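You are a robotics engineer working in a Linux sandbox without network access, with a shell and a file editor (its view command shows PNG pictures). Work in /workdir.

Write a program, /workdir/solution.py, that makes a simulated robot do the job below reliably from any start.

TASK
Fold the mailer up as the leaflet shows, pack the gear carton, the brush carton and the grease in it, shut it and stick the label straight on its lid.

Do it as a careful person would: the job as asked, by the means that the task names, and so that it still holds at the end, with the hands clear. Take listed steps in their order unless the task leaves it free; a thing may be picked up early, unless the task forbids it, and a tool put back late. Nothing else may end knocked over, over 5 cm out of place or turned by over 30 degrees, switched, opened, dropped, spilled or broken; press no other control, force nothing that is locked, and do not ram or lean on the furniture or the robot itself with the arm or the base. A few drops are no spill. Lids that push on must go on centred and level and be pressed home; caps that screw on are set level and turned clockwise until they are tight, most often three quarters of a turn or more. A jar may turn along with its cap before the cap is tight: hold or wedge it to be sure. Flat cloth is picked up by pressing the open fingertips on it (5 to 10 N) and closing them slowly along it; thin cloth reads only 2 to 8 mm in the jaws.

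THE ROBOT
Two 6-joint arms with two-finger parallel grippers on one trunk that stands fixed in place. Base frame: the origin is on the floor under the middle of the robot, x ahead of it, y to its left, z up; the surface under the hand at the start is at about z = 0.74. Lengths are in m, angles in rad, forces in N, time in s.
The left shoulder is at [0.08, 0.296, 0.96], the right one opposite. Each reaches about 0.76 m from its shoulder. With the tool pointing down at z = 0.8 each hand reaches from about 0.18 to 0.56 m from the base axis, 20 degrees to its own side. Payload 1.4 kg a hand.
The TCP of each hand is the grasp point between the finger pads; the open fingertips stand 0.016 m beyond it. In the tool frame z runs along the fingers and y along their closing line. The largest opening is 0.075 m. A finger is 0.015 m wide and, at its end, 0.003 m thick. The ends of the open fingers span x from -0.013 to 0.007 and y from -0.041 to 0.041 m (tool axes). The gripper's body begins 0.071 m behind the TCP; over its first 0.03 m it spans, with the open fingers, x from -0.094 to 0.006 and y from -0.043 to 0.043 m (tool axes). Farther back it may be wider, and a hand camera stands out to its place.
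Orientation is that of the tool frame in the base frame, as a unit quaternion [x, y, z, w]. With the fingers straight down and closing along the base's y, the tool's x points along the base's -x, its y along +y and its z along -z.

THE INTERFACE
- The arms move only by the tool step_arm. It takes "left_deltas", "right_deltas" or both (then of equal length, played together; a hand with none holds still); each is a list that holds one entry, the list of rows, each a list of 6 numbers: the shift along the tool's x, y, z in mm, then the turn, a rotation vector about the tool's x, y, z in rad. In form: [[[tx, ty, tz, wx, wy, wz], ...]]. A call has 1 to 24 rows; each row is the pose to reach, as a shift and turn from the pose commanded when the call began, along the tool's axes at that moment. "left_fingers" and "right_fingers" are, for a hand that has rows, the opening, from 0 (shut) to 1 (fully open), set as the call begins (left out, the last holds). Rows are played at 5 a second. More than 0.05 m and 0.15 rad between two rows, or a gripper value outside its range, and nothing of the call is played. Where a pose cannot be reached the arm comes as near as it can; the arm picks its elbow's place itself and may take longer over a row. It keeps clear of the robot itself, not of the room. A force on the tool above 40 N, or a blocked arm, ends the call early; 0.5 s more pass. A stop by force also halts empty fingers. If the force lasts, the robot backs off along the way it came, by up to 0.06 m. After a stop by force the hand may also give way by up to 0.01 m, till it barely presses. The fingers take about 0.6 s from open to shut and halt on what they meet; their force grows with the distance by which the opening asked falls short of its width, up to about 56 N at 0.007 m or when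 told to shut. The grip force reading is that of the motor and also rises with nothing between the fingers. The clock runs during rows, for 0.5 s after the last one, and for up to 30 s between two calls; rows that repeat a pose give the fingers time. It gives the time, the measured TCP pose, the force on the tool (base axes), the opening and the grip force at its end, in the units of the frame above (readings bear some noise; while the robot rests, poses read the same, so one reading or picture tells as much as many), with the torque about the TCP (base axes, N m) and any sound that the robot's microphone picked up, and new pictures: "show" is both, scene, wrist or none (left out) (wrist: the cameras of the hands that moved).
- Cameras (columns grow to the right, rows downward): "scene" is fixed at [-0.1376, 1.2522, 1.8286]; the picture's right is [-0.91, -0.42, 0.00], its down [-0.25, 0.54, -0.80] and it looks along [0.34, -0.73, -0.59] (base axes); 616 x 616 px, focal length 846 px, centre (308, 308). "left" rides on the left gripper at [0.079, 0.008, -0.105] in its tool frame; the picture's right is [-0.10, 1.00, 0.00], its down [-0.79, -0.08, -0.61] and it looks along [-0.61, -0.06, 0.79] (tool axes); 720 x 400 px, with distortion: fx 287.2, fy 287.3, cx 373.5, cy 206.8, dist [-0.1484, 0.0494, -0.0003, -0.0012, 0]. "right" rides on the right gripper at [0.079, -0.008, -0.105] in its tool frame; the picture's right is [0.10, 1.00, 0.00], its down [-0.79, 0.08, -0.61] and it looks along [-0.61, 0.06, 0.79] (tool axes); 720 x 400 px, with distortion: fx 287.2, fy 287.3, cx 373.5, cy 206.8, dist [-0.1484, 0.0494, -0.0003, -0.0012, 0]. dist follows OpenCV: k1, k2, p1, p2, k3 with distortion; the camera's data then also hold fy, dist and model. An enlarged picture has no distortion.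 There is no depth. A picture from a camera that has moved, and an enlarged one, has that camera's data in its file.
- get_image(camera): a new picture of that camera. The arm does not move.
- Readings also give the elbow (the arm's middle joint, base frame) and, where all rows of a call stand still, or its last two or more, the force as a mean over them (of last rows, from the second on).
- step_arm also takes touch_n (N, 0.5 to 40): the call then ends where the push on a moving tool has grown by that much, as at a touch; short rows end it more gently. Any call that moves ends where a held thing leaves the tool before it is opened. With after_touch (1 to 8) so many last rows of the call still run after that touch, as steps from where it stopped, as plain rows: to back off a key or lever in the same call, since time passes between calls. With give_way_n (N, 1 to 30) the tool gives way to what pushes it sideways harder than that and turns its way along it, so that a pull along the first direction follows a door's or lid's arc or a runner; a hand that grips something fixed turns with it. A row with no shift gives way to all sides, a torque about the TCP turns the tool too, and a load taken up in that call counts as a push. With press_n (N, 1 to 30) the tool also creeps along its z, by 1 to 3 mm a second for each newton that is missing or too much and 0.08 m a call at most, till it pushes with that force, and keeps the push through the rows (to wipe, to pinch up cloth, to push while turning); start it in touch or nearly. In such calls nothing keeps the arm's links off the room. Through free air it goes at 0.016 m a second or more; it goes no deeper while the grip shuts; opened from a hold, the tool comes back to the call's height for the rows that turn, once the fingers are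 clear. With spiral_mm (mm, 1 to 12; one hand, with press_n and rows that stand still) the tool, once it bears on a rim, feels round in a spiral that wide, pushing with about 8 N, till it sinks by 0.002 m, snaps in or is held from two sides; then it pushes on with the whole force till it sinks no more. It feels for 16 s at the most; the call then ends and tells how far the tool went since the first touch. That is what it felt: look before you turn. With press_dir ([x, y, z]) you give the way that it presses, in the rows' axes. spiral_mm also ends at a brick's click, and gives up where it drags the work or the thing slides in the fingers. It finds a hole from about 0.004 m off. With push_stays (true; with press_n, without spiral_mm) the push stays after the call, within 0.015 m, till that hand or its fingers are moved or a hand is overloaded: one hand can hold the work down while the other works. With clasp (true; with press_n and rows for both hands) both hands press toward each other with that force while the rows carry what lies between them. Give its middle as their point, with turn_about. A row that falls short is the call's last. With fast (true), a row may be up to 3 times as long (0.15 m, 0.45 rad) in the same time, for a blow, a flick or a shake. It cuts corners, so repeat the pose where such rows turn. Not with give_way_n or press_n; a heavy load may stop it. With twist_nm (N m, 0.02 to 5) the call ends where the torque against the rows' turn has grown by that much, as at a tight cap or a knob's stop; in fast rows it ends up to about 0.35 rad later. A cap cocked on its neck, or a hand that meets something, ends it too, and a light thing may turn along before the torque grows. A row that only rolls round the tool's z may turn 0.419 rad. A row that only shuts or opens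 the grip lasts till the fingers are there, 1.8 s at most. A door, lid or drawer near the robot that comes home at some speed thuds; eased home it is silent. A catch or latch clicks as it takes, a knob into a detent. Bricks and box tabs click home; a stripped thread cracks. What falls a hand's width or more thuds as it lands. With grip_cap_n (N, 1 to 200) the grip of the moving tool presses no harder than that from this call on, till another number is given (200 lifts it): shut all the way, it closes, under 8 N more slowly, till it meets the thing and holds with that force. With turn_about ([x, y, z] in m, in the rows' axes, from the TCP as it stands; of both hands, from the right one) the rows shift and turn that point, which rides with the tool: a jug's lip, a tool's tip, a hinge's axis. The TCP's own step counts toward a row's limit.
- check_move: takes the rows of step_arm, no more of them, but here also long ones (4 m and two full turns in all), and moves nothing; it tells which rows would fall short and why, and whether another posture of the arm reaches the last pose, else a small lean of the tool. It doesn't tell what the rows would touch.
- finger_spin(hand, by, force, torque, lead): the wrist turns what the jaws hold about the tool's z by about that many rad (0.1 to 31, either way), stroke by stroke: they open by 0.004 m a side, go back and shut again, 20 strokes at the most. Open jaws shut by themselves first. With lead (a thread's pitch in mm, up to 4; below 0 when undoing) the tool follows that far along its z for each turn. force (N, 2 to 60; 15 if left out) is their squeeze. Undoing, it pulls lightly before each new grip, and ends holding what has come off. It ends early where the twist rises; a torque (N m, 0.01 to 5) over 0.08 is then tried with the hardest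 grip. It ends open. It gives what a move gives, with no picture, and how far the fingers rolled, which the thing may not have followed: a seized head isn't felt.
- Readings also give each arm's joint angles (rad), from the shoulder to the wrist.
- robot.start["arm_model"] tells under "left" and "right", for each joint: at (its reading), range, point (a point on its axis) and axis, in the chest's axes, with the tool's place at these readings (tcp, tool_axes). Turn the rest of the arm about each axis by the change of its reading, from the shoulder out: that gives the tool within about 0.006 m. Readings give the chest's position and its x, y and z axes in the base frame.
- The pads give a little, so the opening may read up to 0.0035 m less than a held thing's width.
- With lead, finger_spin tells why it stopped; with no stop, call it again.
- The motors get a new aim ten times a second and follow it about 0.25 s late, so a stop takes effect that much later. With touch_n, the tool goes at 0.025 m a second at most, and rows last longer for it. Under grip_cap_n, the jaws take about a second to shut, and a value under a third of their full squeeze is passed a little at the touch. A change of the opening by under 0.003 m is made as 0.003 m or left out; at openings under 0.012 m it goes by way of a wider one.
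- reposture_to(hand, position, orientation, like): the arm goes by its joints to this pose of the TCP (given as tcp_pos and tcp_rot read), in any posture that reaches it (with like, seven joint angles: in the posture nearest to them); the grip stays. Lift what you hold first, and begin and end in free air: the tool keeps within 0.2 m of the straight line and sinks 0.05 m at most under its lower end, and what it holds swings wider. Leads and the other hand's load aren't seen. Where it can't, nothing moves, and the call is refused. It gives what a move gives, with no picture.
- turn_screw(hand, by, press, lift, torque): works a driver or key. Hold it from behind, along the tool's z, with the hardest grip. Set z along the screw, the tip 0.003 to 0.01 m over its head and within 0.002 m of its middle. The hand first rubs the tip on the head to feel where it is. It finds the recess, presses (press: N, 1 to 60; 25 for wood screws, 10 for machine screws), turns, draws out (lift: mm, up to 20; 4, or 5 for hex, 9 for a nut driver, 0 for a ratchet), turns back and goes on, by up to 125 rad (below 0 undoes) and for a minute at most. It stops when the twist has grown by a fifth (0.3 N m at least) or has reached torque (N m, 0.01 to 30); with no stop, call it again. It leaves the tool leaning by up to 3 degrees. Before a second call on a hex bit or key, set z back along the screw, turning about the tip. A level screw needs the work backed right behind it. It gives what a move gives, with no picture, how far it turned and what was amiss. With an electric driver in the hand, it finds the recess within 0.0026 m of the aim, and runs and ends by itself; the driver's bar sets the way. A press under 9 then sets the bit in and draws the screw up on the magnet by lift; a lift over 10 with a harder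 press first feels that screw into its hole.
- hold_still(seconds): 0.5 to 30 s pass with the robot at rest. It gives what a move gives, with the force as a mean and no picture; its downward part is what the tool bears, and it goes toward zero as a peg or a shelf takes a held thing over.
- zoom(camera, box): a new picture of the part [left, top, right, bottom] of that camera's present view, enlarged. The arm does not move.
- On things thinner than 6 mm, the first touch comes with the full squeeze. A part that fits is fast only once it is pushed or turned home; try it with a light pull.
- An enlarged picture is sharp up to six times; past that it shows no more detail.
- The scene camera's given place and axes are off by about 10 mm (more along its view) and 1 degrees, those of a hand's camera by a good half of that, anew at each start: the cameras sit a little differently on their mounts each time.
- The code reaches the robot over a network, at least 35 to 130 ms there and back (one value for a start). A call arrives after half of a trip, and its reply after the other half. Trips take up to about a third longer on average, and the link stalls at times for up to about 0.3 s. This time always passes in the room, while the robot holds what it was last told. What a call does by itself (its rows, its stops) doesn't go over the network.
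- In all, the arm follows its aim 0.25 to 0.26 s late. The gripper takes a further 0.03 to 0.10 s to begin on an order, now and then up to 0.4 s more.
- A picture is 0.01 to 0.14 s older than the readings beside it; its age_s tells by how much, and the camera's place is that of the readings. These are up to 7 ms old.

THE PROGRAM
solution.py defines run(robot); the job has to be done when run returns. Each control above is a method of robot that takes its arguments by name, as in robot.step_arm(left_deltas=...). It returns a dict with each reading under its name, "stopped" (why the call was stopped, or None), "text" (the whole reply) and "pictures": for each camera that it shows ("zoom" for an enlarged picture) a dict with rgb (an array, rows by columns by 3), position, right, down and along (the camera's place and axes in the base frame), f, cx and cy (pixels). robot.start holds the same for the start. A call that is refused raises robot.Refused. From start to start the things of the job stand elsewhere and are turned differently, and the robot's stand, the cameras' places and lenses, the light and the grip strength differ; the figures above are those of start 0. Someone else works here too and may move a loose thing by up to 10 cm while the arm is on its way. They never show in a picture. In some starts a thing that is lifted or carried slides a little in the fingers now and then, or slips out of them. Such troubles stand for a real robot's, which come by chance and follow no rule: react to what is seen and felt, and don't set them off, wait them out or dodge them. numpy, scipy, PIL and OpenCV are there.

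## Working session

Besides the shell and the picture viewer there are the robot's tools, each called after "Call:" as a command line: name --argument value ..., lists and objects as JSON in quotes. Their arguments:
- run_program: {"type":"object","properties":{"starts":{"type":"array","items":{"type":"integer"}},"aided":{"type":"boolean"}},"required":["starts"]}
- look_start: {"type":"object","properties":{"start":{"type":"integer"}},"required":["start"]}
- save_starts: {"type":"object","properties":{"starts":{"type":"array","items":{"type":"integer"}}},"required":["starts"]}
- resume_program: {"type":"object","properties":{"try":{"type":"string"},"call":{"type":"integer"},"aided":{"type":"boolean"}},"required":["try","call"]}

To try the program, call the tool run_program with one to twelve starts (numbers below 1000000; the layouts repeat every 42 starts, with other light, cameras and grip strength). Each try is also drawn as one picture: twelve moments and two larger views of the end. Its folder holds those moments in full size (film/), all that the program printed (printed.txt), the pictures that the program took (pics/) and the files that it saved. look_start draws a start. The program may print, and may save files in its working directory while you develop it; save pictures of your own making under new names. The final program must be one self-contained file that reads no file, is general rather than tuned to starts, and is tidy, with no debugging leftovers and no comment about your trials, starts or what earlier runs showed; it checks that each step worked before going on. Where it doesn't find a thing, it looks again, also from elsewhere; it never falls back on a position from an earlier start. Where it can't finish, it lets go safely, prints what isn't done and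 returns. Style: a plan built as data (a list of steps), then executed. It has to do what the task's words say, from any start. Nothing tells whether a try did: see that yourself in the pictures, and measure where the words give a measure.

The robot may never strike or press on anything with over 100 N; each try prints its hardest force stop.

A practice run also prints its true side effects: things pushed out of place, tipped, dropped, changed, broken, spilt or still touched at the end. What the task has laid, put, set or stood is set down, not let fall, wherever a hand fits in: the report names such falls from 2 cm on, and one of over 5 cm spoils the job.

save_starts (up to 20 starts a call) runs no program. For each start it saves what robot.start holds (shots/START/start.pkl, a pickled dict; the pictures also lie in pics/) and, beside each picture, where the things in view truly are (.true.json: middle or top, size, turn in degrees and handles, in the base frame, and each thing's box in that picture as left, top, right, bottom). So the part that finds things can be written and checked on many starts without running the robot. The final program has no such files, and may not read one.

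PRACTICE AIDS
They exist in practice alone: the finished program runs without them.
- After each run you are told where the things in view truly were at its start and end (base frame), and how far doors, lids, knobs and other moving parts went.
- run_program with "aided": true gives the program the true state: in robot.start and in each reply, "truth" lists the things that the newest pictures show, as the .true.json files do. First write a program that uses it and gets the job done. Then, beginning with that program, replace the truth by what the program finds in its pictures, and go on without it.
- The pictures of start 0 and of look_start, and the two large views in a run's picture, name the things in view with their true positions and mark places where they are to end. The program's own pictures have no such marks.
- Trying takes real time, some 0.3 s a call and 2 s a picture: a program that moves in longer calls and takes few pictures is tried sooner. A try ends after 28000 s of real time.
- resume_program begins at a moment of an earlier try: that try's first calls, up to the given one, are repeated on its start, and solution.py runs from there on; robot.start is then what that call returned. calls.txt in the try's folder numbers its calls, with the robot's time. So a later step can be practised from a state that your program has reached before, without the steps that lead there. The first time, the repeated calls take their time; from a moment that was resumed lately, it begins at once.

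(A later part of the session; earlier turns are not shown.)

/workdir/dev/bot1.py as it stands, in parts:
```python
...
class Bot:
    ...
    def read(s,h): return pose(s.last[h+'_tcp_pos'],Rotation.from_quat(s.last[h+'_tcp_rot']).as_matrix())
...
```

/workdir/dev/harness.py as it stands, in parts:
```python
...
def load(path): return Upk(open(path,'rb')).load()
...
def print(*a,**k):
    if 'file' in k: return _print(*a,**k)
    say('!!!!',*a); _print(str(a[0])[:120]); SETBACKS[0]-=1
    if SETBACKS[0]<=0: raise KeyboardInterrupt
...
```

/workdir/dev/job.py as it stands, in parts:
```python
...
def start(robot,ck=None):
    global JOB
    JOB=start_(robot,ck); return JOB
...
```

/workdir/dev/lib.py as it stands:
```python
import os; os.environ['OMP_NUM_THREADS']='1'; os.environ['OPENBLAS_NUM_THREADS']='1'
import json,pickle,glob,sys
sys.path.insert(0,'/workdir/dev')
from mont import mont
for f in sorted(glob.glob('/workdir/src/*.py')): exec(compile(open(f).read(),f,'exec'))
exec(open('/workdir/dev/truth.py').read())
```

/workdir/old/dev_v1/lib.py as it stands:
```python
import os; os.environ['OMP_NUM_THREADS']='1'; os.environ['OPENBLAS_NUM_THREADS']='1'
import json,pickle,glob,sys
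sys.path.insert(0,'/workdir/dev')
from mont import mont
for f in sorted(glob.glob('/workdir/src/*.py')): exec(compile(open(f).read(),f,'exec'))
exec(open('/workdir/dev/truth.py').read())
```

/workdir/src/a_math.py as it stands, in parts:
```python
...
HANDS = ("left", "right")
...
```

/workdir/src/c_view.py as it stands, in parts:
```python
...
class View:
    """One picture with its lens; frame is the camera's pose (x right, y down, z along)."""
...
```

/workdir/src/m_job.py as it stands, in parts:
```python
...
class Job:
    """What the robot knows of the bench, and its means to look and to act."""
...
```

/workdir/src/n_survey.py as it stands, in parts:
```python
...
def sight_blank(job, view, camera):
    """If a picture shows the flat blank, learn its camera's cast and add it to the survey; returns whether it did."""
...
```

```bash
cd /workdir; cat src/n_survey.py; cat /tmp/fp.py; sleep 60; cat /tmp/fp.txt
```

```text
# ---------------------------------------------------------------- getting to know the bench and the arms

def sight_blank(job, view, camera):
    """If a picture shows the flat blank, learn its camera's cast and add it to the survey; returns whether it did."""
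    survey = job.survey
    found = lock_on_blank(view, view.frame, survey.blank() if survey.places else None)
    if not found:
        return False
    card = view.colours(view.project(RIM_POINTS - 0.008 * RIM_NORMALS, found[0])[None])[0]
    job.rig.casts[camera] = view.cast * colour_cast(card, CARD_COLOUR)
    seen = view.frame @ inverse(found[0])
    if not survey.places:
        survey.new_place(seen)
    off = apart(seen, survey.blank())
    if camera == "scene" and off > 0.005 and any(sighting[0] == "scene" for sighting in survey.sightings):
        survey.new_place(seen)
    elif camera != "scene" and off > 0.02 and len(survey.sightings) > 3:
        sight_blank(job, job.look("scene"), "scene")
    survey.add(camera, *found)
    survey.solve()
    job.room.box = survey.blank()
    return True


def find_blank(job):
    """Find the flat blank in the first pictures, park the hands and look again."""
    views = {camera: View(picture, job.rig.casts[camera]) for camera, picture in job.rig.robot.start["pictures"].items()}
    for camera in ("scene",) + HANDS:
        sight_blank(job, views[camera], camera)
    job.pilot.ceiling = BENCH + 0.06
    for name in HANDS:
        job.park(name)
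    job.rig.wait(0.5)
    sight_blank(job, job.look("scene"), "scene")
    for name in HANDS * 2:
        if job.room.box is None:
            sight_blank(job, job.look_at(name, [0.4, 0, BENCH] + _disc(400, 0), 0.3, 0.42), name)
    if job.room.box is None:
        raise Failed("the mailer is nowhere to be seen")
    sight_blank(job, job.zoom(job.card_points()), "scene")


def note_limits(job, views):
    edge, leaflet = bench_limits(views)
    job.room.edge = edge or TRUNK[0].frame[0, 3] + TRUNK[0].half[0] + 0.02
    job.room.leaflet = leaflet or Thing(job.room.box @ flat_pose(0, 0, -heading(job.room.box)) @ pose([0.38, 0, 0]), (0.15, 0.7, 0.3))


def calibrate(job, name, pictures=12):
    """Look at the blank from the postures that tell most about an arm's errors; returns the pictures."""
    arm, random, count = job.rig.arms[name], job.pilot.random, 2500
    places = random.uniform([0.24, -0.08, 0.83], [0.52, 0.26, 0.90], (count, 3)) * [1, arm.side, 1]
    radials = np.degrees(np.arctan2(*(places[:, :2] - arm.linkage.foot).T[::-1]))
    stances = random.uniform([-100, 0, -140], [100, 50, 140], (count, 3)) + radials[:, None] * [1, 0, 1]
    tips = np.array([pose(place, tool_axes(*stance)) for place, stance in zip(places, stances)])
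    tips = tips[in_wrist_view(tips @ arm.camera, apply(job.room.box, RIM_POINTS[::4])).mean(1) > 0.5]
    tips, postures = job.pilot.usable(name, tips, 0.025, 120)
    slopes = [arm.camera_model(q)[1] / np.array([6e-4] * 3 + [1.5e-3] * 3)[:, None] for q in postures]
    first, views, used = HANDS.index(name) * len(ERROR_MEAN), [], np.zeros(len(tips), bool)
    while len(views) < pictures and used.sum() < min(len(tips), 2 * pictures):
        covariance = job.survey.covariance[first:, first:][:len(ERROR_MEAN), :len(ERROR_MEAN)]
        gains = np.array([np.linalg.slogdet(np.eye(6) + slope @ covariance @ slope.T)[1] for slope in slopes])
        k = (gains - 0.3 * job.pilot.effort(name, postures) - 99 * used).argmax()
        used[k] = True
        with suppress(Failed):
            job.fly(name, tips[k], 0.0, rest=2)
            view = job.look(name)
            if sight_blank(job, view, name):
                view.frame = job.camera_pose(name)
                views.append(view)
    job.park(name)
    return views


def get_ready(job):
    """Measure the bench, the arms' errors and the places of all things."""
    find_blank(job)
    note_limits(job, [job.look("scene")])
    views = [view for name in HANDS for view in calibrate(job, name)[-5:]]
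    job.rig.wait(0.5)
    views.append(job.look("scene"))
    sight_blank(job, views[-1], "scene")
    note_limits(job, views)
    missing = [name for name in KINDS if not any(job.notice(name, view) for view in reversed(views))]
    for name in sorted(missing, key=lambda name: name != "label"):
        job.find(name)
    job.pilot.ceiling = BENCH
exec(open('/tmp/tum.py').read().split("if __name__")[0])
for s in sys.argv[1:]:
  d=f'/workdir/runs/093_start{s}'
  for n,cam,v in list(views(d,30,620))[::4]:
    for name in ITEMS:
        r=[spot(v,k,(0.18,-0.6),(0.78,0.6)) for k in [KINDS[name]]+TUMBLED[name]]
        if r[0] is None and any(x is not None for x in r): _print(s,n,cam,name,[None if x is None else pos(x) for x in r])
```

```bash
cd /workdir; cat src/m_job.py
```

```text
# ---------------------------------------------------------------- the robot at work

def apart(a, b):
    """How far two poses on the bench differ, a turn counting as its sweep at 0.15 m."""
    return max(np.linalg.norm((a - b)[:2, 3]), 0.15 * abs(wrap(heading(a) - heading(b))))


Cargo = namedtuple("Cargo", "name grasp origin")
BENCH_GRID = np.mgrid[0.22:0.73:0.04, -0.5:0.53:0.04, BENCH:BENCH + 1].reshape(3, -1).T
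PATCH = np.vstack([_disc(diameter, 0)[::4] for diameter in (35, 80, 140)])
BOX_INSIDE = np.mgrid[-80:81:4, -48:49:4, 16:17].reshape(3, -1).T * MM


class Job:
    """What the robot knows of the bench, and its means to look and to act."""

    def __init__(self, robot):
        self.rig = Rig(robot)
        self.scene_view = View(robot.start["pictures"]["scene"])
        self.survey = Survey(self.rig.arms, self.scene_view.frame)
        self.room = Room(self.rig.arms)
        self.pilot = Pilot(self.rig, self.room, self.scene_view.frame[:3, 3])
        self.berths, self.grip, self.anchor, self.cargo, self.fumbled = {}, None, None, None, None
        self.locked, self.packed, self.packing_cast = set(), set(), None
        self.stances = {name: [kind] for name, kind in KINDS.items()}

    # ---- looking

    def camera_pose(self, camera):
        return self.survey.scene if camera == "scene" else self.rig.arms[camera].tip @ self.rig.arms[camera].camera

    def look(self, camera):
        view = self.rig.look(camera)
        view.frame, view.camera = self.camera_pose(camera), camera
        return view

    def zoom(self, points):
        """An enlarged scene picture of these points."""
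        side = self.scene_view.rgb.shape[0]
        pixels = np.nan_to_num(self.scene_view.project(points, self.survey.scene))
        half = np.clip(np.ptp(pixels, axis=0).max() / 2 + 12, side / 10, side / 2 - 1)
        middle = np.clip((pixels.min(0) + pixels.max(0)) / 2, half, side - half)
        view = self.rig.zoom("scene", np.r_[middle - half, middle + half])
        view.frame, view.camera = self.survey.scene @ inverse(self.survey.given) @ view.frame, "scene"
        return view

    def look_at(self, name, points, nearest=0.22, farthest=0.36, tried=()):
        self.fly(name, self.pilot.vantage(name, points, nearest, farthest, tried), 0.0, rest=2)
        return self.look(name)

    def card_points(self, creases=()):
        """Points on the mailer, more of them on what these creases swing."""
        frames = panel_frames(self.room.angles)
        return np.vstack([apply(self.room.box @ frames[name], CARD_POINTS[name][::24 if name in creases else 90])
                          for name in PANELS])

    def sightings(self, *views):
        balls = np.vstack([self.pilot.bulk(name)[0] for name in HANDS]).astype(float)
        return [Sighting(view, balls, 2.5 if view.camera in self.holders else 1.0) for view in views]

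    def measure(self, sightings, creases=()):
        """Fit the mailer to some pictures, searching all round if it has been moved; returns the fit if it is sound."""
        room, back, score = self.room, self.room.angles["back"], attrgetter("score")
        fit = MailerFit(sightings, room.box, room.angles, creases, self.locked)
        if creases:
            as_expected = MailerFit(sightings, room.box, room.angles, (), self.locked)
            fit = as_expected if as_expected.score > fit.score + 12 else fit
        if not fit.sound:
            sightings = sightings + self.sightings(self.look("scene"))
            fit = max([fit] + [MailerFit(sightings, box, room.angles, creases, self.locked)
                               for box in likely_places(sightings, room.box, room.angles)], key=score)
        if not fit.sound and 15 < back < 50:
            fit = max([MailerFit(sightings, room.box, {**room.angles, "back": back + more}, rocked=True) for more in (-4, 0, 4)], key=score)
        if fit.sound:
            room.box, room.angles = fit.flat, {**fit.angles, **lid_angles(fit.angles["lid"])}
            return fit

    def lock(self, angles):
        """From now on these creases are known to stay at these angles."""
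        self.locked |= set(angles)
        self.room.angles = {**self.room.angles, **angles}

    def inspect(self, name, creases=()):
        """Measure the mailer, and above all these creases, with a free hand's camera and the others.
        What doesn't show well is looked at again from elsewhere."""
        sightings, eyes, unseen, fit = [], [], creases, None
        for _ in range(3):
            points = self.card_points(unseen)
            view = self.look_at(name, points, tried=eyes)
            eyes.append(view.frame[:3, 3])
            sightings = sightings[:1] * bool(fit) + self.sightings(view, self.zoom(points), *map(self.look, self.holders))
            fit = self.measure(sightings, creases)
            unseen = fit.unseen(creases) if fit else creases
            if fit and (not unseen or len(eyes) > 1):
                break
        if not fit:
            raise Failed("the mailer can't be made out")

    def notice(self, name, view):
        """Look for an item or the label in a picture: first near its last place, and as it last lay."""
        room, last = self.room, self.room.place_of(name)
        near = [] if last is None else [(last[:2, 3] - 0.06, last[:2, 3] + 0.06)]
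        for kind, area in product(self.stances[name], near + [((0.18, -0.6), (0.78, 0.6))]):
            place = spot(view, kind, *area)
            if place is not None:
                break
        else:
            return False
        self.stances[name].sort(key=lambda other: other is not kind)
        if name == "label":
            place = place @ flat_pose(0, 0, np.pi * (place[0, 1] < 0))
            room.label = place @ pose([0, -LABEL_LENGTH / 2, kind.size[2]])
            room.feeder = Thing(place @ pose([0, 0.0425, 0]), (0.12, 0.118, 0.075))
        else:
            turned = 0.0 if last is None else heading(last) - heading(place)
            turned = turned if kind.size[0] == kind.size[1] else np.pi * round(turned / np.pi)
            room.items[name] = Thing(place @ flat_pose(0, 0, turned), kind.size)
        return True

    def find(self, name):
        """Search for an item or the label: at its last place, from the scene camera, then wherever it may have been missed."""
        known, grid, eyes = self.room.place_of(name), BENCH_GRID + UP * KINDS[name].size[2], []
        odds = np.where(grid[:, 1] * self.rig.arms[LABELLER if name == "label" else PACKER].side > 0, 1.0, 0.2)

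        def from_hand(place):
            view = self.look_at(HANDS[int(place[1] < 0)], place + PATCH, 0.25, 0.42, eyes[-1:])
            eyes.append(view.frame[:3, 3])
            whole = in_wrist_view(view.frame[None], (grid[:, None] + _disc(90, 0)[::8]).reshape(-1, 3)).reshape(-1, 4).all(1)
            odds[whole & (np.linalg.norm(grid - eyes[-1], axis=1) < 0.45)] *= 0.1
            return view

        def from_scene():
            for hand in HANDS:
                self.park(hand)
            self.rig.wait(0.5)
            return self.look("scene")

        def likeliest():
            near = np.linalg.norm(grid[:, None] - grid, axis=2) < 0.1
            best = (near @ odds).argmax()
            odds[near[best]] *= 0.5
            return from_hand(grid[best])

        for look in ([partial(from_hand, known[:3, 3])] * 2 if known is not None else []) + [from_scene] + [likeliest] * 16:
            with suppress(Failed):
                if self.notice(name, look()):
                    return
        raise Failed(f"the {name} is nowhere to be seen")

    def retrieve(self, name):
        """Search for an item that was dropped or knocked, and so may lie any way up."""
        self.stances[name] = [KINDS[name]] + TUMBLED[name]
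        self.find(name)

    # ---- moving

    @property
    def holders(self):
        return [self.grip.cast.hand(role) for role in self.grip.hold.roles] if self.grip else []

    def park(self, name):
        if name not in self.berths:
            self.berths[name] = self.pilot.berth(name)
        if np.abs(self.rig.arms[name].aim - self.berths[name]).max() > 0.05:
            self.pilot.fly(name, self.berths[name], 0.0, rest=0)

    def make_way(self, name, tips):
        """Park the other hand if it is idle and in the way of these poses."""
        other = other_hand(name)
        q = self.rig.arms[name].linkage.joints(np.array(tips))
        if other not in self.holders and (ball_gaps(self.pilot.bulk(name, q, 0.04), self.pilot.bulk(other)) < 0.03).any():
            self.park(other)

    def fly(self, name, goal, width=None, rest=0):
        self.make_way(name, [blend(self.rig.arms[name].aim, goal, 0.5), goal])
        self.pilot.fly(name, goal, width, rest)

    def play(self, moves, frame=None):
        """Play moves given in a frame: the box's unless told otherwise, and for a hand that holds on, its anchor."""
        frame, clicks = self.room.box if frame is None else frame, self.rig.clicks
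        frames = {name: self.anchor if name in self.holders and self.grip.hold is not BACKSTOP else frame for name in HANDS}
        movers = [name for name in HANDS if any(name in move.paths for move in moves)]
        if len(movers) == 1:
            self.make_way(movers[0], [frames[movers[0]] @ tip for move in moves for tip, _ in move.paths[movers[0]]])
        arrived = set(self.holders)
        for move in moves:
            if move.clicks and self.rig.clicks >= clicks + move.clicks:
                continue
            paths = {name: [(frames[name] @ tip, frames[name][:3, :3] @ push) for tip, push in path]
                     for name, path in move.paths.items()}
            for name in [name for name in paths if name not in arrived]:
                arrived.add(name)
                if not self.rig.arms[name].rests or np.abs(self.rig.arms[name].aim - paths[name][0][0]).max() > 0.05:
                    self.pilot.fly(name, paths[name][0][0], move.fingers.get(name))
            self.rig.move(paths, move.pace, move.fingers, **move.options)
            self.room.angles = {**self.room.angles, **move.card}
            for name, path in paths.items():
                self.verify(name, move, *path[-1])
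                if move.taps:
                    frames[name] = self.room.box = self.feel(name, path[-1][0], move.taps) @ frames[name]
            if move.dwell:
                self.rig.wait(move.dwell)

    def verify(self, name, move, tip, push):
        arm = self.rig.arms[name]
        if move.exact and name not in self.holders:
            self.rig.settle(name, tip, push)
        if move.firm and name not in self.holders and np.linalg.norm((arm.aim - arm.tip)[:3, 3]) > 0.012:
            raise Failed(f"the {name} hand slid off")
        if move.free and (arm.tip - arm.aim)[2, 3] > 0.008:
            raise Failed(f"the {name} hand came down on something")
        if move.span and not move.span[0] < arm.width < move.span[1]:
            raise Failed(f"the {name} hand has no proper grip")

    def feel(self, name, over, offsets):
        """Tap the card at these offsets ahead of a pose till the fingertips sink into slots; returns the shift to there."""
        arm, heights = self.rig.arms[name], []
        for offset in offsets:
            shift = pose(-unit(over[:3, 0] * [1, 1, 0]) * offset * MM)
            down = raised(shift @ over, -3)
            self.rig.move({name: [shift @ over, shift @ over, down, (down, press(4))]}, 0.005, rest=2)
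            heights.append(arm.tip[2, 3])
            if heights[-1] < np.median(heights[:-1] or heights) - 1 * MM:
                return shift
            self.rig.move({name: [down, shift @ over]}, 0.005, rest=0)
        raise Failed(f"the {name} hand doesn't find the slots")

    def approach(self, name, moves):
        """Go to where a hand's moves begin and look at the mailer from there, since someone may have moved it."""
        first = next(move for move in moves if name in move.paths)
        for _ in range(3):
            seen = self.room.box
            self.fly(name, seen @ first.paths[name][0][0], 0.0, rest=2)
            if not self.measure(self.sightings(self.look(name), self.zoom(self.card_points()))):
                self.inspect(name)
            if apart(seen, self.room.box) < 0.015:
                break

    def take(self, grip):
        if grip == self.grip:
            return
        self.leave()
        if grip.hold:
            cast, hold = grip
            self.approach(cast.hand(HOLDER), cast.moves(hold.take(cast.angles(self.room.angles))))
            self.play(cast.moves(hold.take(cast.angles(self.room.angles))))
            self.grip, self.anchor = grip, self.room.box

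    def leave(self):
        if self.grip:
            self.play(self.grip.cast.moves(self.grip.hold.leave(self.grip.cast.angles(self.room.angles))))
            self.grip = None

    def carry(self, leg):
        """Take the mailer along a leg of its route, and correct what it then is off by."""
        cast, hold = leg.grip
        self.take(leg.grip)
        if WORKER not in hold.roles:
            self.park(cast.worker)
        for boxes in (leg.boxes[1:], leg.boxes[-1:]):
            mirror = MIRROR if cast.side < 0 else np.eye(4)
            shifts = [inverse(self.anchor) @ box @ inverse(self.room.box) @ self.anchor for box in boxes]
            self.play(cast.moves([hold.carry([mirror @ shift @ mirror for shift in shifts])]))
            self.anchor, self.room.box = self.anchor @ shifts[-1], boxes[-1]
            self.play(cast.moves(hold.take(self.room.angles)[-1:]))
            if WORKER in hold.roles:
                self.leave()
            self.inspect(cast.worker)
            if self.grip is None or apart(self.room.box, boxes[-1]) < 0.006:
                break

    def pick_up(self, name, choose):
        """Hover over an item till it is seen to lie still, then lift it. Choose gives a grasp and what goes with it."""
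        for _ in range(4):
            grasp, rest = choose()
            planned, cast, self.fumbled = self.room.items[name], Cast(grasp.hand, 1), name
            self.play(cast.moves([hover_move(grasp.tip, grasp.width)]), planned.frame @ grasp.skew)
            if not self.notice(name, self.look(grasp.hand)):
                self.find(name)
            elif apart(planned.frame, self.room.items[name].frame) < 0.02 and np.allclose(planned.size, self.room.items[name].size):
                place = self.room.items[name].frame @ grasp.skew
                self.play(cast.moves(pick_moves(grasp.tip, grasp.width)), place)
                self.pilot.loads[grasp.hand], self.cargo, self.fumbled = ITEM_LOAD, Cargo(name, grasp, place), None
                del self.room.items[name]
                return rest
        raise Failed(f"the {name} doesn't lie where it was seen")

    def unload(self):
        self.pilot.loads[self.cargo.grasp.hand], self.cargo = NO_LOAD, None

    def put_on_bench(self, place):
        name, grasp, _ = self.cargo
        self.play(Cast(grasp.hand, 1).moves(put_moves(grasp.tip, grasp.width, 35)), place)
        self.unload()
        self.room.items[name] = Thing(place, self.stances[name][0].size)

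    def set_aside(self, name, box, angles, sweeps):
        self.leave()
        self.put_on_bench(self.pick_up(name, partial(side_place, self.room, name, box, angles, sweeps)))

    def locate(self, name):
        """Find out where an item that has left the hand has got to: into the box, or else onto the bench."""
        inside, eyes = apply(self.room.box, BOX_INSIDE), []
        for _ in range(2 if len(self.locked) >= 2 * len(LOCKED) else 0):
            view = self.look_at(min(HANDS, key=self.pilot.distance_to_box), inside[::23], 0.2, 0.3, eyes)
            eyes.append(view.frame[:3, 3])
            if KINDS[name].shows(view.colours(view.project(inside)[None])).sum() > 18:
                self.packed.add(name)
                return
        self.retrieve(name)
        if (np.abs(apply(inverse(self.room.box), self.room.items[name].frame[:3, 3])) < BOX_INSIDE.max(0))[:2].all() and eyes:
            self.packed.add(name)
            del self.room.items[name]

    # ---- after a setback

    def lift_clear(self, name):
        """Take the load off a hand that is near something, open it unless it carries, and lift it."""
        arm = self.rig.arms[name]
        if self.pilot.gaps(name, arm.posture[None], arm.width)[0] < 0.02:
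            width = min(arm.width + 0.018, 0.075) if arm.width > 0.0005 else 0.0
            with suppress(Failed):
                self.rig.move({name: arm.tip}, fingers={} if len(self.pilot.loads[name]) else {name: width}, grip_cap_n=200, rest=2)
            way = UP if len(self.pilot.loads[name]) else unit(UP - arm.aim[:3, 2])
            for _ in range(3):
                with suppress(Failed):
                    self.rig.move({name: arm.within_reach(pose(0.025 * way) @ arm.aim)}, 0.013, rest=0)

    def let_go(self):
        """Free both hands: the mailer is set down, and an item that is still in the fingers goes back to its place."""
        if self.cargo:
            arm = self.rig.arms[self.cargo.grasp.hand]
            if arm.width < self.cargo.grasp.width + 0.004:
                self.rig.move({arm.name: arm.aim}, fingers={arm.name: 0.0}, grip_cap_n=18, rest=6)
            if not 0.012 < arm.width < self.cargo.grasp.width + 0.004:
                self.unload()
        holder = self.grip.cast.hand(HOLDER) if self.grip and WORKER not in self.grip.hold.roles else None
        for name in HANDS:
            if name != holder:
                self.lift_clear(name)
        if holder:
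            held = self.rig.arms[holder].aim @ inverse(self.grip.cast.tip(self.grip.hold.tip))
            if held[2, 2] > 0.98 and apart(held, self.anchor) > 0.02:
                self.anchor = self.room.box = flat_pose(*held[:2, 3], heading(held), self.anchor[2, 3])
            try:
                self.leave()
            except Failed:
                self.lift_clear(holder)
        self.grip = None
        if self.cargo:
            self.put_on_bench(self.cargo.origin)

    def take_stock(self, creases):
        """Look the mailer over, and find any item that has gone astray."""
        self.inspect(min((name for name in HANDS if not len(self.pilot.loads[name])), key=self.pilot.distance_to_box), creases)
        if self.fumbled:
            self.retrieve(self.fumbled)
            self.fumbled = None
        for name in ITEMS:
            if name not in self.room.items and name not in self.packed:
                self.locate(name)
```

```bash
cd /workdir; cat /tmp/fp.txt; cat /tmp/tum.py | head -50; (timeout 200 python3 -u /tmp/fp.py 127 133 > /tmp/fp.txt 2>&1 &) ; ls shots | head -50 | tr '\n' ' '; cat dev/dry.py | head -120
```

```text
import glob,pickle,json,os,sys
exec(open('/workdir/dev/rooms.py').read()); exec(compile(open('/workdir/dev/harness.py').read(),'harness','exec'))
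def views(d,lo,hi,job=None):
    casts={c:colour_cast(cv2.GaussianBlur(np.float32(cv2.imread(f'{d}/pics/000_{c}.png')[...,::-1]),(0,0),0.6)[::3,::3].reshape(-1,3),GREY_COLOUR) for c in('left','right','scene')}
    for f in sorted(glob.glob(d+'/pics/*.png')):
        n,cam=f.split('/')[-1][:-4].split('_')
        if not lo<=int(n)<=hi or cam=='zoom': continue
        j=f[:-4]+'.json'; p=json.load(open(j if os.path.exists(j) else f'{d}/pics/000_{cam}.json')); p['rgb']=cv2.imread(f)[...,::-1]
        v=View(p,casts[cam])
        if job and cam!='scene':
            a=job.rig.arms[cam]; T=v.frame@inverse(a.mount); q0=a.read_linkage.joints((T@TIP)[None])[0]; q=a.chain.solve(T,q0 if np.isfinite(q0).all() else a.q)[0]; v.frame=a.tip_at(q)@a.camera
        elif job: v.frame=job.survey.scene
        yield n,cam,v
def test(d,name,lo,hi,job=None):
    for n,cam,v in views(d,lo,hi,job):
        r=[spot(v,k,(0.18,-0.6),(0.78,0.6)) for k in [KINDS[name]]+TUMBLED[name]]
        if any(x is not None for x in r): _print(n,cam,[None if x is None else pos(x) for x in r])
        else: _print(n,end=' ')
if __name__=='__main__':
    job=load('/workdir/runs/091_start96/ck_435.pkl')[0]
    test('/workdir/runs/091_start96','grease',545,640,job)
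    test('/workdir/runs/093_start126','brush carton',100,170)
0 1 10 11 12 126 13 14 15 16 17 18 19 2 20 21 22 23 24 25 26 27 28 29 3 30 31 32 33 34 35 36 37 38 39 4 40 41 42 43 44 45 5 6 7 8 84 9 """kinematic dry run: python3 dev/dry.py START"""
import os,sys; os.environ['OMP_NUM_THREADS']='1'; os.environ['OPENBLAS_NUM_THREADS']='1'
N=int(sys.argv[1]); os.makedirs(f'/tmp/dry/{N}',exist_ok=True); os.chdir(f'/tmp/dry/{N}')
if os.path.exists('log.txt'): os.remove('log.txt')
exec(open('/workdir/dev/rooms.py').read())
exec(compile(open('/workdir/dev/harness.py').read(),'harness','exec'))
ROOM,BLANK,LABEL=true_room(N)
class Fake:
    class Refused(Exception): pass
    def __init__(s,n):
        s.start=pickle.load(open(f'/workdir/shots/{n}/start.pkl','rb'))
        s.r={k:v for k,v in s.start.items() if k!='pictures'}; s.r['text']=''; s.r['pictures']={}; s.r['stopped']=None
        s.arms={h:Arm(h,s.start) for h in HANDS}; s.T={h:a.read for h,a in s.arms.items()}; s.q={h:a.q for h,a in s.arms.items()}
    def step_arm(s,**k):
        for h in s.T:
            if h+'_deltas' in k:
                rows=np.array(k[h+'_deltas'][0]); assert len(rows)<=24; T0=s.T[h]
                for d in rows:
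                    T=T0@nudge(d*[1e-3,1e-3,1e-3,1,1,1]); e=twist(inverse(s.T[h])@T)
                    assert np.linalg.norm(e[:3])<0.05 and np.linalg.norm(e[3:])<0.15,e
                    s.T[h]=T; s.q[h],m=s.arms[h].chain.solve(T,s.q[h])
                    if m<0.02: say('   joint margin',h,m)
                a=JOB.rig.arms[h]; T=a.chain.forward(a.q_aim)[0]
                s.r[h+'_tcp_pos']=T[:3,3].tolist(); s.r[h+'_tcp_rot']=Rotation.from_matrix(T[:3,:3]).as_quat().tolist(); s.r[h+'_joint angles']=np.insert(a.q_aim,2,0).tolist()
                if h+'_fingers' in k: s.r[h+'_gripper_width']=k[h+'_fingers']*0.075
        s.r['t']+=len(rows)*0.2+0.6
        return dict(s.r)
    def hold_still(s,seconds): s.r['t']+=seconds; return dict(s.r)
    def get_image(s,camera): return dict(text='',pictures={camera:s.start['pictures'][camera]})
    def zoom(s,camera,box): return dict(text='',pictures={'zoom':s.start['pictures'][camera]})
DRY=1
def _get_ready(job):
    global JOB; JOB=job; r=job.room; r.box=BLANK; r.edge,r.leaflet,r.items,r.feeder,r.label=ROOM.edge,ROOM.leaflet,dict(ROOM.items),ROOM.feeder,LABEL
    for h in HANDS: job.park(h)
Job.notice=lambda j,n,v:not(n=='label' and j.rig.arms[LABELLER].tip[2,3]>0.88 and np.linalg.norm((j.rig.arms[LABELLER].tip-j.room.label)[:2,3])<0.08 and TAKEN)
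TAKEN=[]; _tl=Job.play
def play(j,moves,frame=None):
    _tl(j,moves,frame)
    if frame is j.room.label: TAKEN.append(1)
    if any(m.clicks for m in moves): j.rig.clicks+=2
Job.play=play
Job.verify=lambda *a:None; Job.feel=lambda *a:np.eye(4); Job.sightings=lambda j,*v:[]
def cp(job,item): job.look_at(PACKER,apply(job.room.box,BOX_INSIDE[::23]),0.2,0.3); job.packed.add(item)
Job.locate=cp
Stick.seen_on_lid=staticmethod(lambda j:np.eye(4) if TAKEN else None)
if len(sys.argv)>2: exec(sys.argv[2])
run(Fake(N))
```

```bash
cd /workdir; cat dev/rooms.py | head -30; cat > /tmp/sb.py <<'E'
import os,sys,pickle,time
os.environ['OMP_NUM_THREADS']='1'
import glob
src=''.join(open(f).read() for f in sorted(glob.glob('/workdir/src/*.py')))
exec(compile(src,'solution','exec'))
class R:
    def __init__(s,n): s.start=pickle.load(open(f'/workdir/shots/{n}/start.pkl','rb'))
for n in sys.argv[1:]:
    job=Job(R(n)); t=time.time()
    c0={k:v.round(3) for k,v in job.rig.casts.items()}
    views = {camera: View(picture, job.rig.casts[camera]) for camera, picture in job.rig.robot.start["pictures"].items()}
    r=[sight_blank(job, views[camera], camera) for camera in ("scene",)+HANDS]
    print(n,r,{k:(c0[k][[0,2]].tolist(),v.round(3)[[0,2]].tolist()) for k,v in job.rig.casts.items()},round(time.time()-t,1),flush=True)
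E
timeout 200 python3 /tmp/sb.py 0 1 2 3 4 5 126 84; cat /tmp/fp.txt
```

```text
exec(open('/workdir/dev/lib.py').read()); import time
LEAF=pickle.load(open('/workdir/dev/leaf.pkl','rb'))
SIZES={'gear carton':(0.056,0.04,0.02),'brush carton':(0.05,0.034,0.018),'grease':(0.042,0.042,0.02)}
def true_room(n):
    st=pickle.load(open(f'/workdir/shots/{n}/start.pkl','rb')); th=true_things(n); room=Room({h:Arm(h,st) for h in HANDS}); a,d,lo,hi,cnt,ea,ex=LEAF[n%42]
    if n%42==13: a,d=-2*DEG,0.655
    room.edge=ex if cnt>100 else 0.19 if d>0.63 else 0.14
    room.leaflet=Thing(flat_pose(0,0,a,BENCH)@pose([d+0.075,0.03,0]),(0.15,0.56,0.3))
    T=lambda t:flat_pose(*t['centre'][:2],t['yaw']*DEG,BENCH)
    room.items={k:Thing(T(th[k]),s) for k,s in SIZES.items()}
    l=th['label']; label=T(l)@pose([0,-0.04,0.0752]); room.feeder=Thing(T(l)@pose([0,0.0425,0]),(0.12,0.118,0.075))
    if 'label feeder' in th: assert np.abs(room.feeder.frame[:2,3]-th['label feeder']['centre'][:2]).max()<0.003,n
    return room,true_box(th),label
0 [True, True, True] {'scene': ([1.015, 0.974], [1.018, 0.968]), 'right': ([1.037, 0.966], [1.033, 0.954]), 'left': ([1.042, 0.957], [1.046, 0.938])} 0.7
1 [True, True, True] {'scene': ([0.984, 1.041], [0.989, 1.04]), 'right': ([1.014, 0.997], [1.012, 0.991]), 'left': ([0.968, 1.019], [0.98, 0.999])} 0.5
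2 [True, True, True] {'scene': ([1.01, 1.016], [1.011, 1.015]), 'right': ([1.024, 0.998], [1.027, 0.991]), 'left': ([1.031, 0.994], [1.028, 1.006])} 0.5
3 [True, True, True] {'scene': ([0.899, 1.059], [0.904, 1.089]), 'right': ([0.952, 1.042], [0.962, 1.034]), 'left': ([0.995, 1.016], [1.0, 1.022])} 0.3
4 [True, True, True] {'scene': ([0.995, 0.924], [0.997, 0.946]), 'right': ([1.013, 0.973], [1.016, 0.963]), 'left': ([1.026, 0.939], [1.024, 0.942])} 0.5
5 [True, True, True] {'scene': ([0.992, 0.998], [1.003, 1.023]), 'right': ([0.97, 1.05], [0.972, 1.045]), 'left': ([1.014, 1.012], [1.017, 1.001])} 0.3
126 [True, True, True] {'scene': ([1.02, 0.978], [1.028, 0.972]), 'right': ([1.054, 0.968], [1.043, 0.96]), 'left': ([1.055, 0.941], [1.038, 0.962])} 0.2
84 [True, True, True] {'scene': ([1.011, 1.004], [1.033, 0.998]), 'right': ([0.985, 1.04], [0.992, 1.031]), 'left': ([1.04, 0.99], [1.043, 0.979])} 0.2
```

```bash
cd /workdir; grep -n '\.rgb' src/*.py; timeout 400 python3 dev/dry.py 7 > /tmp/dry7.out 2>&1; tail -3 /tmp/dry7.out; grep '^##\|^!!!!' /tmp/dry/7/log.txt | tail -30; cat /tmp/fp.txt
```

```text
src/c_view.py:22:        self.rgb, self.cast = np.float32(picture["rgb"] / cast).clip(0, 255), cast
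src/c_view.py:28:        self.smooth = cv2.GaussianBlur(self.rgb, (0, 0), 0.6)
src/c_view.py:52:        rows, columns = self.rgb.shape[:2]
src/m_job.py:41:        side = self.scene_view.rgb.shape[0]
## lift the front wall | call 2 t 7 pics 0 cpu 1 real 0
## lift the back wall | call 67 t 136 pics 15 cpu 51 real 52
## raise the front wall | call 99 t 206 pics 23 cpu 52 real 53
## raise the back wall | call 140 t 278 pics 33 cpu 53 real 54
## turn in the right ears | call 166 t 330 pics 38 cpu 55 real 55
## turn in the left ears | call 200 t 399 pics 49 cpu 56 real 57
## roll and lock the left wall | call 241 t 487 pics 60 cpu 58 real 59
## roll and lock the right wall | call 277 t 550 pics 66 cpu 60 real 61
## pack the three items | call 330 t 639 pics 77 cpu 62 real 63
## turn in the lid's right wing | call 390 t 769 pics 89 cpu 66 real 67
## turn in the lid's left wing | call 430 t 850 pics 102 cpu 67 real 68
## lower the lid | call 462 t 908 pics 113 cpu 68 real 69
## tuck the flap in | call 476 t 935 pics 117 cpu 69 real 70
## press the lid home | call 506 t 992 pics 125 cpu 71 real 72
## stick the label on | call 518 t 1013 pics 129 cpu 71 real 72
## end call 584 t 1126 pics 141 cpu 73 real 74
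```

```bash
cd /workdir; mkdir -p old/src_v12; cp src/*.py old/src_v12/; cat src/*.py > solution.py; wc solution.py; python3 -m pyflakes solution.py 2>&1 | head; grep -n -i 'trial\|start [0-9]\|debug\|earlier run\|open(\|pickle\|TODO' solution.py; grep -n 'print(' solution.py; sed -n 1,40p solution.py; cat src/o_plan.py
```

```text
  3272  20284 168762 solution.py
python3.13: No module named pyflakes
3088:            print("The label is on the lid, but not straight.")
3252:                print(f"Setback at '{self.plan[0].title}': {trouble}")
3268:        print(f"Stopped because {trouble}. Not done: {left}.")
import re
from collections import namedtuple
from contextlib import suppress
from copy import copy
from functools import partial
from itertools import combinations, product
from operator import attrgetter

import cv2
import numpy as np
from scipy.ndimage import minimum_filter
from scipy.spatial.transform import Rotation

MM = 1e-3
HANDS = ("left", "right")
UP = np.array([0.0, 0.0, 1.0])
BENCH = 0.74


def other_hand(name):
    return HANDS[1 - HANDS.index(name)]


# ---------------------------------------------------------------- poses

def turn(vector):
    """Rotation matrix of a rotation vector."""
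    return cv2.Rodrigues(np.asarray(vector, float))[0]


def rotvec(matrix):
    return Rotation.from_matrix(matrix).as_rotvec()


def pose(position=(0, 0, 0), rotation=None):
    out = np.eye(4)
    out[:3, 3] = position
    if rotation is not None:
        out[:3, :3] = rotation
    return out


# ---------------------------------------------------------------- steps
# A step's moves serve the router's rehearsal too. After each try of a step, the pictures tell whether it is done.

class Fold:
    """Moves that leave some creases at least at the given angles. A fold with a peak goes farther at each new try."""

    def __init__(self, script, goal, peak=None, **fixed):
        self.script, self.goal, self.peak, self.fixed = script, goal, peak, fixed

    def moves(self, angles, hold, attempt=0):
        return self.script(angles, **self.fixed, **({"peak": self.peak + 5 * attempt} if self.peak else {}))

    def reached(self, angles, short=0):
        return all(angles[crease] >= least - short for crease, least in self.goal.items())

    def done(self, job, grip, attempt):
        """After two tries a little less will do."""
        return self.reached(grip.cast.angles(job.room.angles), 3 * max(attempt - 1, 0))

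    def perform(self, job, grip, attempt):
        moves = grip.cast.moves(self.moves(grip.cast.angles(job.room.angles), grip.hold, attempt))
        if not any(grip.cast.worker in move.paths for move in moves):
            job.park(grip.cast.worker)
        if not grip.hold:
            job.approach(grip.cast.worker, moves)
        job.play(moves)
        job.inspect(grip.cast.worker, list(after({}, moves)))


class Press(Fold):
    """A fold that is made at least once, however the card looks."""

    def done(self, job, grip, attempt):
        return attempt > 0 and super().done(job, grip, attempt)


class Check:
    """A step that is done again if the steps after it have undone it."""

    def __init__(self, step):
        self.done, self.perform = step.done, step.perform

    def moves(self, angles, hold):
        return []

    def reached(self, angles):
        return True


class Lock(Fold):
    """A side wall is rolled over. It is locked once both its tabs have clicked, or else if it stays up try after try."""

    def __init__(self):
        super().__init__(lock_side_moves, {"right outer": 75})
        self.stands, self.clicks_before = 0, np.inf

    def moves(self, angles, hold, attempt=None):
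        return self.script(angles) + (click_side_moves() if attempt is None else [])

    def reached(self, angles):
        return False

    def upright(self, job, grip):
        return super().reached(grip.cast.angles(job.room.angles))

    def clicked(self, job):
        return job.rig.clicks >= self.clicks_before + 2

    def done(self, job, grip, attempt):
        if self.upright(job, grip) and (self.clicked(job) or self.stands > 4):
            job.lock(grip.cast.angles(LOCKED))
        return set(grip.cast.angles(LOCKED)) <= job.locked

    def perform(self, job, grip, attempt):
        self.clicks_before = min(self.clicks_before, job.rig.clicks)
        super().perform(job, grip, attempt)
        self.stands = self.stands + 1 if self.upright(job, grip) else 0
        if self.stands and not self.clicked(job):
            job.play(grip.cast.moves(click_side_moves()))
            if not self.clicked(job):
                job.inspect(grip.cast.worker, list(grip.cast.angles(ROLLED)))


class Pack:
    """An item goes to its slot in the box."""

    def __init__(self, item, x):
        self.item, self.x = item, x

    def moves(self, angles, hold, side=1):
        return put_moves(hand_at(side * self.x, -4, 9, (90, PACK_PITCH, 0)), KINDS[self.item].size[0], 72)

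    def reached(self, angles):
        return False

    def done(self, job, grip, attempt):
        return self.item in job.packed

    def way(self, room, planned):
        """The grasp, with either hand, and the moves that bring the item to its slot most easily; None if none do."""
        item, best = room.items[self.item], (np.inf, None)
        for cast in CASTS:
            moves = cast.moves(self.moves(room.angles, None, cast.side * planned.side))
            putting = max(Rehearsal(moves, room.angles).margins(room, room.box[None])[0], 0.003 * (cast == planned))
            for grasp in item_grasps(cast.worker, item.size, True):
                margin = min(putting, picking_margin(room, self.item, grasp)) - 0.002
                if margin > 0:
                    ends, _ = room.postures(grasp.hand, np.array([item.frame @ grasp.tip, room.box @ moves[0].paths[grasp.hand][0][0]]))
                    cost = penalty(margin) + 0.15 * np.linalg.norm(np.diff(ends, axis=0) * JOINT_WEIGHTS)
                    best = min(best, (cost, (grasp, moves)), key=lambda way: way[0])
        return best[1]

    def perform(self, job, grip, attempt):
        room, job.packing_cast = job.room, job.packing_cast if job.packed else grip.cast

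        def choose():
            if not self.way(room, job.packing_cast):
                job.set_aside(self.item, room.box, room.angles, [(rehearse(grip, [self], room.angles), room.box[None])])
            way = self.way(room, job.packing_cast)
            if not way:
                raise Failed(f"the {self.item} can't be gripped where it lies")
            return way

        moves = job.pick_up(self.item, choose)
        job.approach(job.cargo.grasp.hand, moves)
        job.play(moves)
        job.unload()
        job.locate(self.item)


class Stick:
    """The label goes from the feeder onto the lid."""

    def __init__(self, pinch):
        self.pinch, self.pinched, self.stuck = pinch, False, False
        self.place = LID_TOP @ pose([pinch.cast.side * LABEL_MIDDLE * MM, -LABEL_LENGTH / 2, 0])

    def moves(self, angles, hold):
        return lay_label_moves(self.place, self.pinch.cast.side, self.pinch.skew) + smooth_label_moves(self.place)

    def reached(self, angles):
        return False

    def done(self, job, grip, attempt):
        return self.stuck

    def perform(self, job, grip, attempt):
        cast, slope, skew = self.pinch
        job.park(other_hand(LABELLER))
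        if not self.pinched or len(job.pilot.loads[LABELLER]) or self.seen_on_lid(job) is None:
            self.fetch(job)
            lay = cast.moves(lay_label_moves(self.place, cast.side, skew))
            job.approach(LABELLER, lay)
            job.play(lay[:2])
            job.pilot.loads[LABELLER] = NO_LOAD
            job.play(lay[2:])
            job.park(other_hand(LABELLER))
        smooth = cast.moves(smooth_label_moves(self.place))
        job.approach(LABELLER, smooth)
        job.play(smooth)
        job.inspect(LABELLER, ["lid"])
        label = self.seen_on_lid(job)
        self.stuck = label is not None
        if self.stuck and abs(wrap(heading(label), np.pi)) > 5 * DEG:
            print("The label is on the lid, but not straight.")

    def fetch(self, job):
        """A label that was pinched before, and is neither on the lid nor on the feeder, still sticks to the fingers."""
        cast, slope, skew = self.pinch
        moves = cast.moves(take_label_moves(slope, skew))
        if not self.pinched:
            job.find("label")
            job.play(moves[:2], job.room.label)
        moves, self.pinched, job.pilot.loads[LABELLER] = moves[-1 if self.pinched else 2:], True, LABEL_LOAD
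        job.play(moves, job.room.label)
        label, feeder = job.room.label, job.room.feeder
        if job.notice("label", job.look(LABELLER)):
            self.pinched, job.pilot.loads[LABELLER], job.room.feeder = False, NO_LOAD, feeder
            if apart(label, job.room.label) > 0.015:
                raise Hopeless("the label has slid out of place on the feeder")
            raise Failed("the label is still on the feeder")

    @staticmethod
    def seen_on_lid(job):
        """The label's pose in the box frame, if it shows on the lid."""
        kind, box = KINDS["label"], job.room.box
        lid = apply(box @ LID_TOP, _cuboid(160, 100, 0))
        for look in (partial(job.zoom, lid), partial(job.look_at, LABELLER, lid + 0.004 * UP)):
            place = spot(look(), kind, box[:2, 3] - 0.05, box[:2, 3] + 0.05, lid[:, 2].mean() - kind.size[2])
            if place is not None and np.linalg.norm((place - box)[:2, 3]) < 0.07:
                return inverse(box) @ place


class Phase:
    """Steps that are done with one grip at one place. Carriers are the holds that can bring the mailer there, if only
    with some reluctance. Locked creases no longer move from then on; needs are the least angles to begin with."""

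    def __init__(self, title, steps, holds=(None,), sides=(1, -1), workers=HANDS, carriers=(), regrips=1, reluctance=0,
                 locked=None, needs=None):
        self.title, self.steps, self.regrips, self.reluctance = title, steps, regrips, reluctance
        self.locked, self.needs, self.bad_places = locked or {}, needs or {}, []
        self.grips = [Grip(Cast(worker, side), hold) for worker in workers for side in sides for hold in holds]
        self.carriers = [Grip(cast, hold) for cast in CASTS for hold in carriers]
        self.packs = [step.item for step in steps if isinstance(step, Pack)]

    def ready(self, angles):
        return all(angles[crease] >= least for crease, least in self.needs.items())

    def steps_left(self, grip, angles):
        return [step for step in self.steps if not step.reached(grip.cast.angles(angles))] or self.steps[-1:]


def build_plan(pinch):
    """The leaflet's steps. Moves are written for the right side; side -1 mirrors them."""
    ears = [Fold(ear_moves, {f"right {end} ear": 83}, 161, end=end) for end in ("front", "back")]
    ears.append(Check(ears[0]))
    raise_side = Fold(raise_side_moves, {"right outer": 32})
    wing = Fold(wing_moves, {"right wing": 86}, 158)
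    wall = [WALL_PINCH]
    return [
        Phase("lift the front wall", [Fold(lift_front_moves, {"front": 26}, 78)], BRIDGES[:1], carriers=BRIDGES, regrips=3),
        Phase("lift the back wall", [Fold(lift_back_moves, {"back": 27}, 68)], BRIDGES[:1], carriers=BRIDGES, regrips=2),
        Phase("raise the front wall", [Fold(front_moves, {"front": 74}, 148)], [FLOOR_PIN], carriers=BRIDGES),
        Phase("raise the back wall", [Fold(back_moves, {"back": 78}, 150)], [FLAP_PIN], carriers=wall),
        Phase("turn in the right ears", ears, wall, [1], carriers=wall),
        Phase("turn in the left ears", ears, wall, [-1], carriers=wall),
        Phase("roll and lock the left wall", [raise_side, Fold(square_back_moves, {"back": 84}, 93), Lock()], wall, [-1], carriers=wall),
        Phase("roll and lock the right wall", [raise_side, Lock()], wall, [1], carriers=wall),
        Phase("pack the three items", [Pack(item, x) for item, x in zip(ITEMS, (-49, -1, 49))], workers=[PACKER], carriers=wall),
        Phase("turn in the lid's right wing", [wing], [TUCK_PINCH], [1], carriers=wall),
        Phase("turn in the lid's left wing", [wing, Fold(bend_tuck_moves, {"tuck": 25}, 74)], [TUCK_PINCH], [-1]),
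        Phase("lower the lid", [Fold(lower_lid_moves, {"lid": 32})], carriers=wall, reluctance=8, locked=WINGS_IN),
        Phase("tuck the flap in", [Fold(curl_tuck_moves, {"tuck": 67}, 136), Fold(tuck_in_moves, {"lid": HELD_SHUT}, 117)],
              [BACKSTOP], carriers=[CLASP], reluctance=9),
        Phase("press the lid home", [Press(press_lid_moves, {"lid": 87})], carriers=[CLASP], reluctance=4, needs={"lid": HELD_SHUT}),
        Phase("stick the label on", [Stick(pinch)], sides=[pinch.cast.side], workers=[LABELLER], carriers=[CLASP]),
    ]


# ---------------------------------------------------------------- carrying the plan out

class Foreman:
    """Takes the job through the plan's phases, and finds a new route whenever the mailer has left the old one."""

    def __init__(self, job, plan):
        self.job, self.plan, self.stops, self.finished = job, list(plan), [], []

    def on_route(self):
        room, stop = self.job.room, self.stops[0]
        if stop.legs:
            return apart(room.box, stop.legs[0].boxes[0]) < 0.02
        return not self.plan[0].carriers or (apart(room.box, stop.box) < 0.025 and self.margin() > 0.002)

    def margin(self):
        """The room for the rest of this phase, with the mailer as it now lies."""
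        room, grip = self.job.room, self.stops[0].grip
        rehearsal = rehearse(grip, self.plan[0].steps_left(grip, room.angles), room.angles)
        return min([rehearsal.margins(room, room.box[None])[0]]
                   + [rehearsal.footprint_margins(item, room.box[None])[0] + 0.004 for item in room.items.values()])

    def creases_in_play(self):
        if not self.stops:
            return []
        cast, hold = self.stops[0].grip
        angles = cast.angles(self.job.room.angles)
        return list(cast.angles(after({}, [move for step in self.plan[0].steps for move in step.moves(angles, hold)])))

    def route(self):
        stops, aside = Router(self.job.room, self.plan).best()
        if not stops and not (self.stops and not self.stops[0].legs):
            self.job.room.daring = 0.005
            raise Failed("the hands find no place at which to fold the mailer")
        if stops:
            sweeps = [(stop.rehearsal, stop.box[None]) for stop in stops]
            sweeps += [(leg.rehearsal, leg.boxes) for stop in stops for leg in stop.legs]
            for name in aside:
                self.stops, packing = [], next(stop for phase, stop in zip(self.plan, stops) if phase.packs)
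                self.job.set_aside(name, packing.box, packing.rehearsal.start, sweeps)
            self.stops = stops

    def arrive(self):
        for _ in range(3):
            if not self.stops or not self.on_route():
                self.route()
            while self.stops[0].legs and self.on_route():
                self.job.take(self.stops[0].legs[0].grip)
                if self.on_route():
                    self.job.carry(self.stops[0].legs.pop(0))
            if not self.stops[0].legs and self.on_route():
                return

    def work(self):
        job = self.job
        job.lock(self.plan[0].locked)
        for step in self.plan[0].steps:
            for attempt in range(4):
                if self.stops and step.done(job, self.stops[0].grip, attempt):
                    break
                if attempt == 3 or not self.plan[0].ready(job.room.angles):
                    raise Failed("the card doesn't stay as it should")
                self.arrive()
                grip = self.stops[0].grip
                if job.grip != grip:
                    job.take(grip)
                    if grip.hold in (WALL_PINCH, TUCK_PINCH):
                        job.inspect(grip.cast.worker)
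                step.perform(job, grip, attempt)

    def recover(self, setbacks):
        """Go back a phase if its work has come undone, and elsewhere on the bench if the trouble persists."""
        job = self.job
        job.let_go()
        job.take_stock(self.creases_in_play())
        if not self.plan[0].ready(job.room.angles):
            self.plan, self.stops = [self.finished.pop()] + self.plan, []
        elif setbacks > 1 and self.stops and self.plan[0].carriers:
            self.plan[0].bad_places.append(job.room.box)
            self.route()

    def carry_out(self):
        setbacks, patience = 0, 12
        while self.plan:
            try:
                if setbacks:
                    self.recover(setbacks)
                self.work()
            except Failed as trouble:
                setbacks, patience = setbacks + 1, patience - 1
                print(f"Setback at '{self.plan[0].title}': {trouble}")
                if setbacks > 5 or not patience or isinstance(trouble, Hopeless):
                    raise
            else:
                self.finished.append(self.plan.pop(0))
                setbacks, self.stops = 0, self.stops[1:]


def run(robot):
    job, foreman = Job(robot), None
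    try:
        get_ready(job)
        foreman = Foreman(job, build_plan(label_pinch_for(job.room)))
        foreman.carry_out()
    except (Failed, robot.Refused) as trouble:
        left = ", ".join(phase.title for phase in foreman.plan) if foreman else "the whole job"
        print(f"Stopped because {trouble}. Not done: {left}.")
    with suppress(Failed, robot.Refused):
        job.let_go()
        for name in HANDS:
            job.park(name)
```

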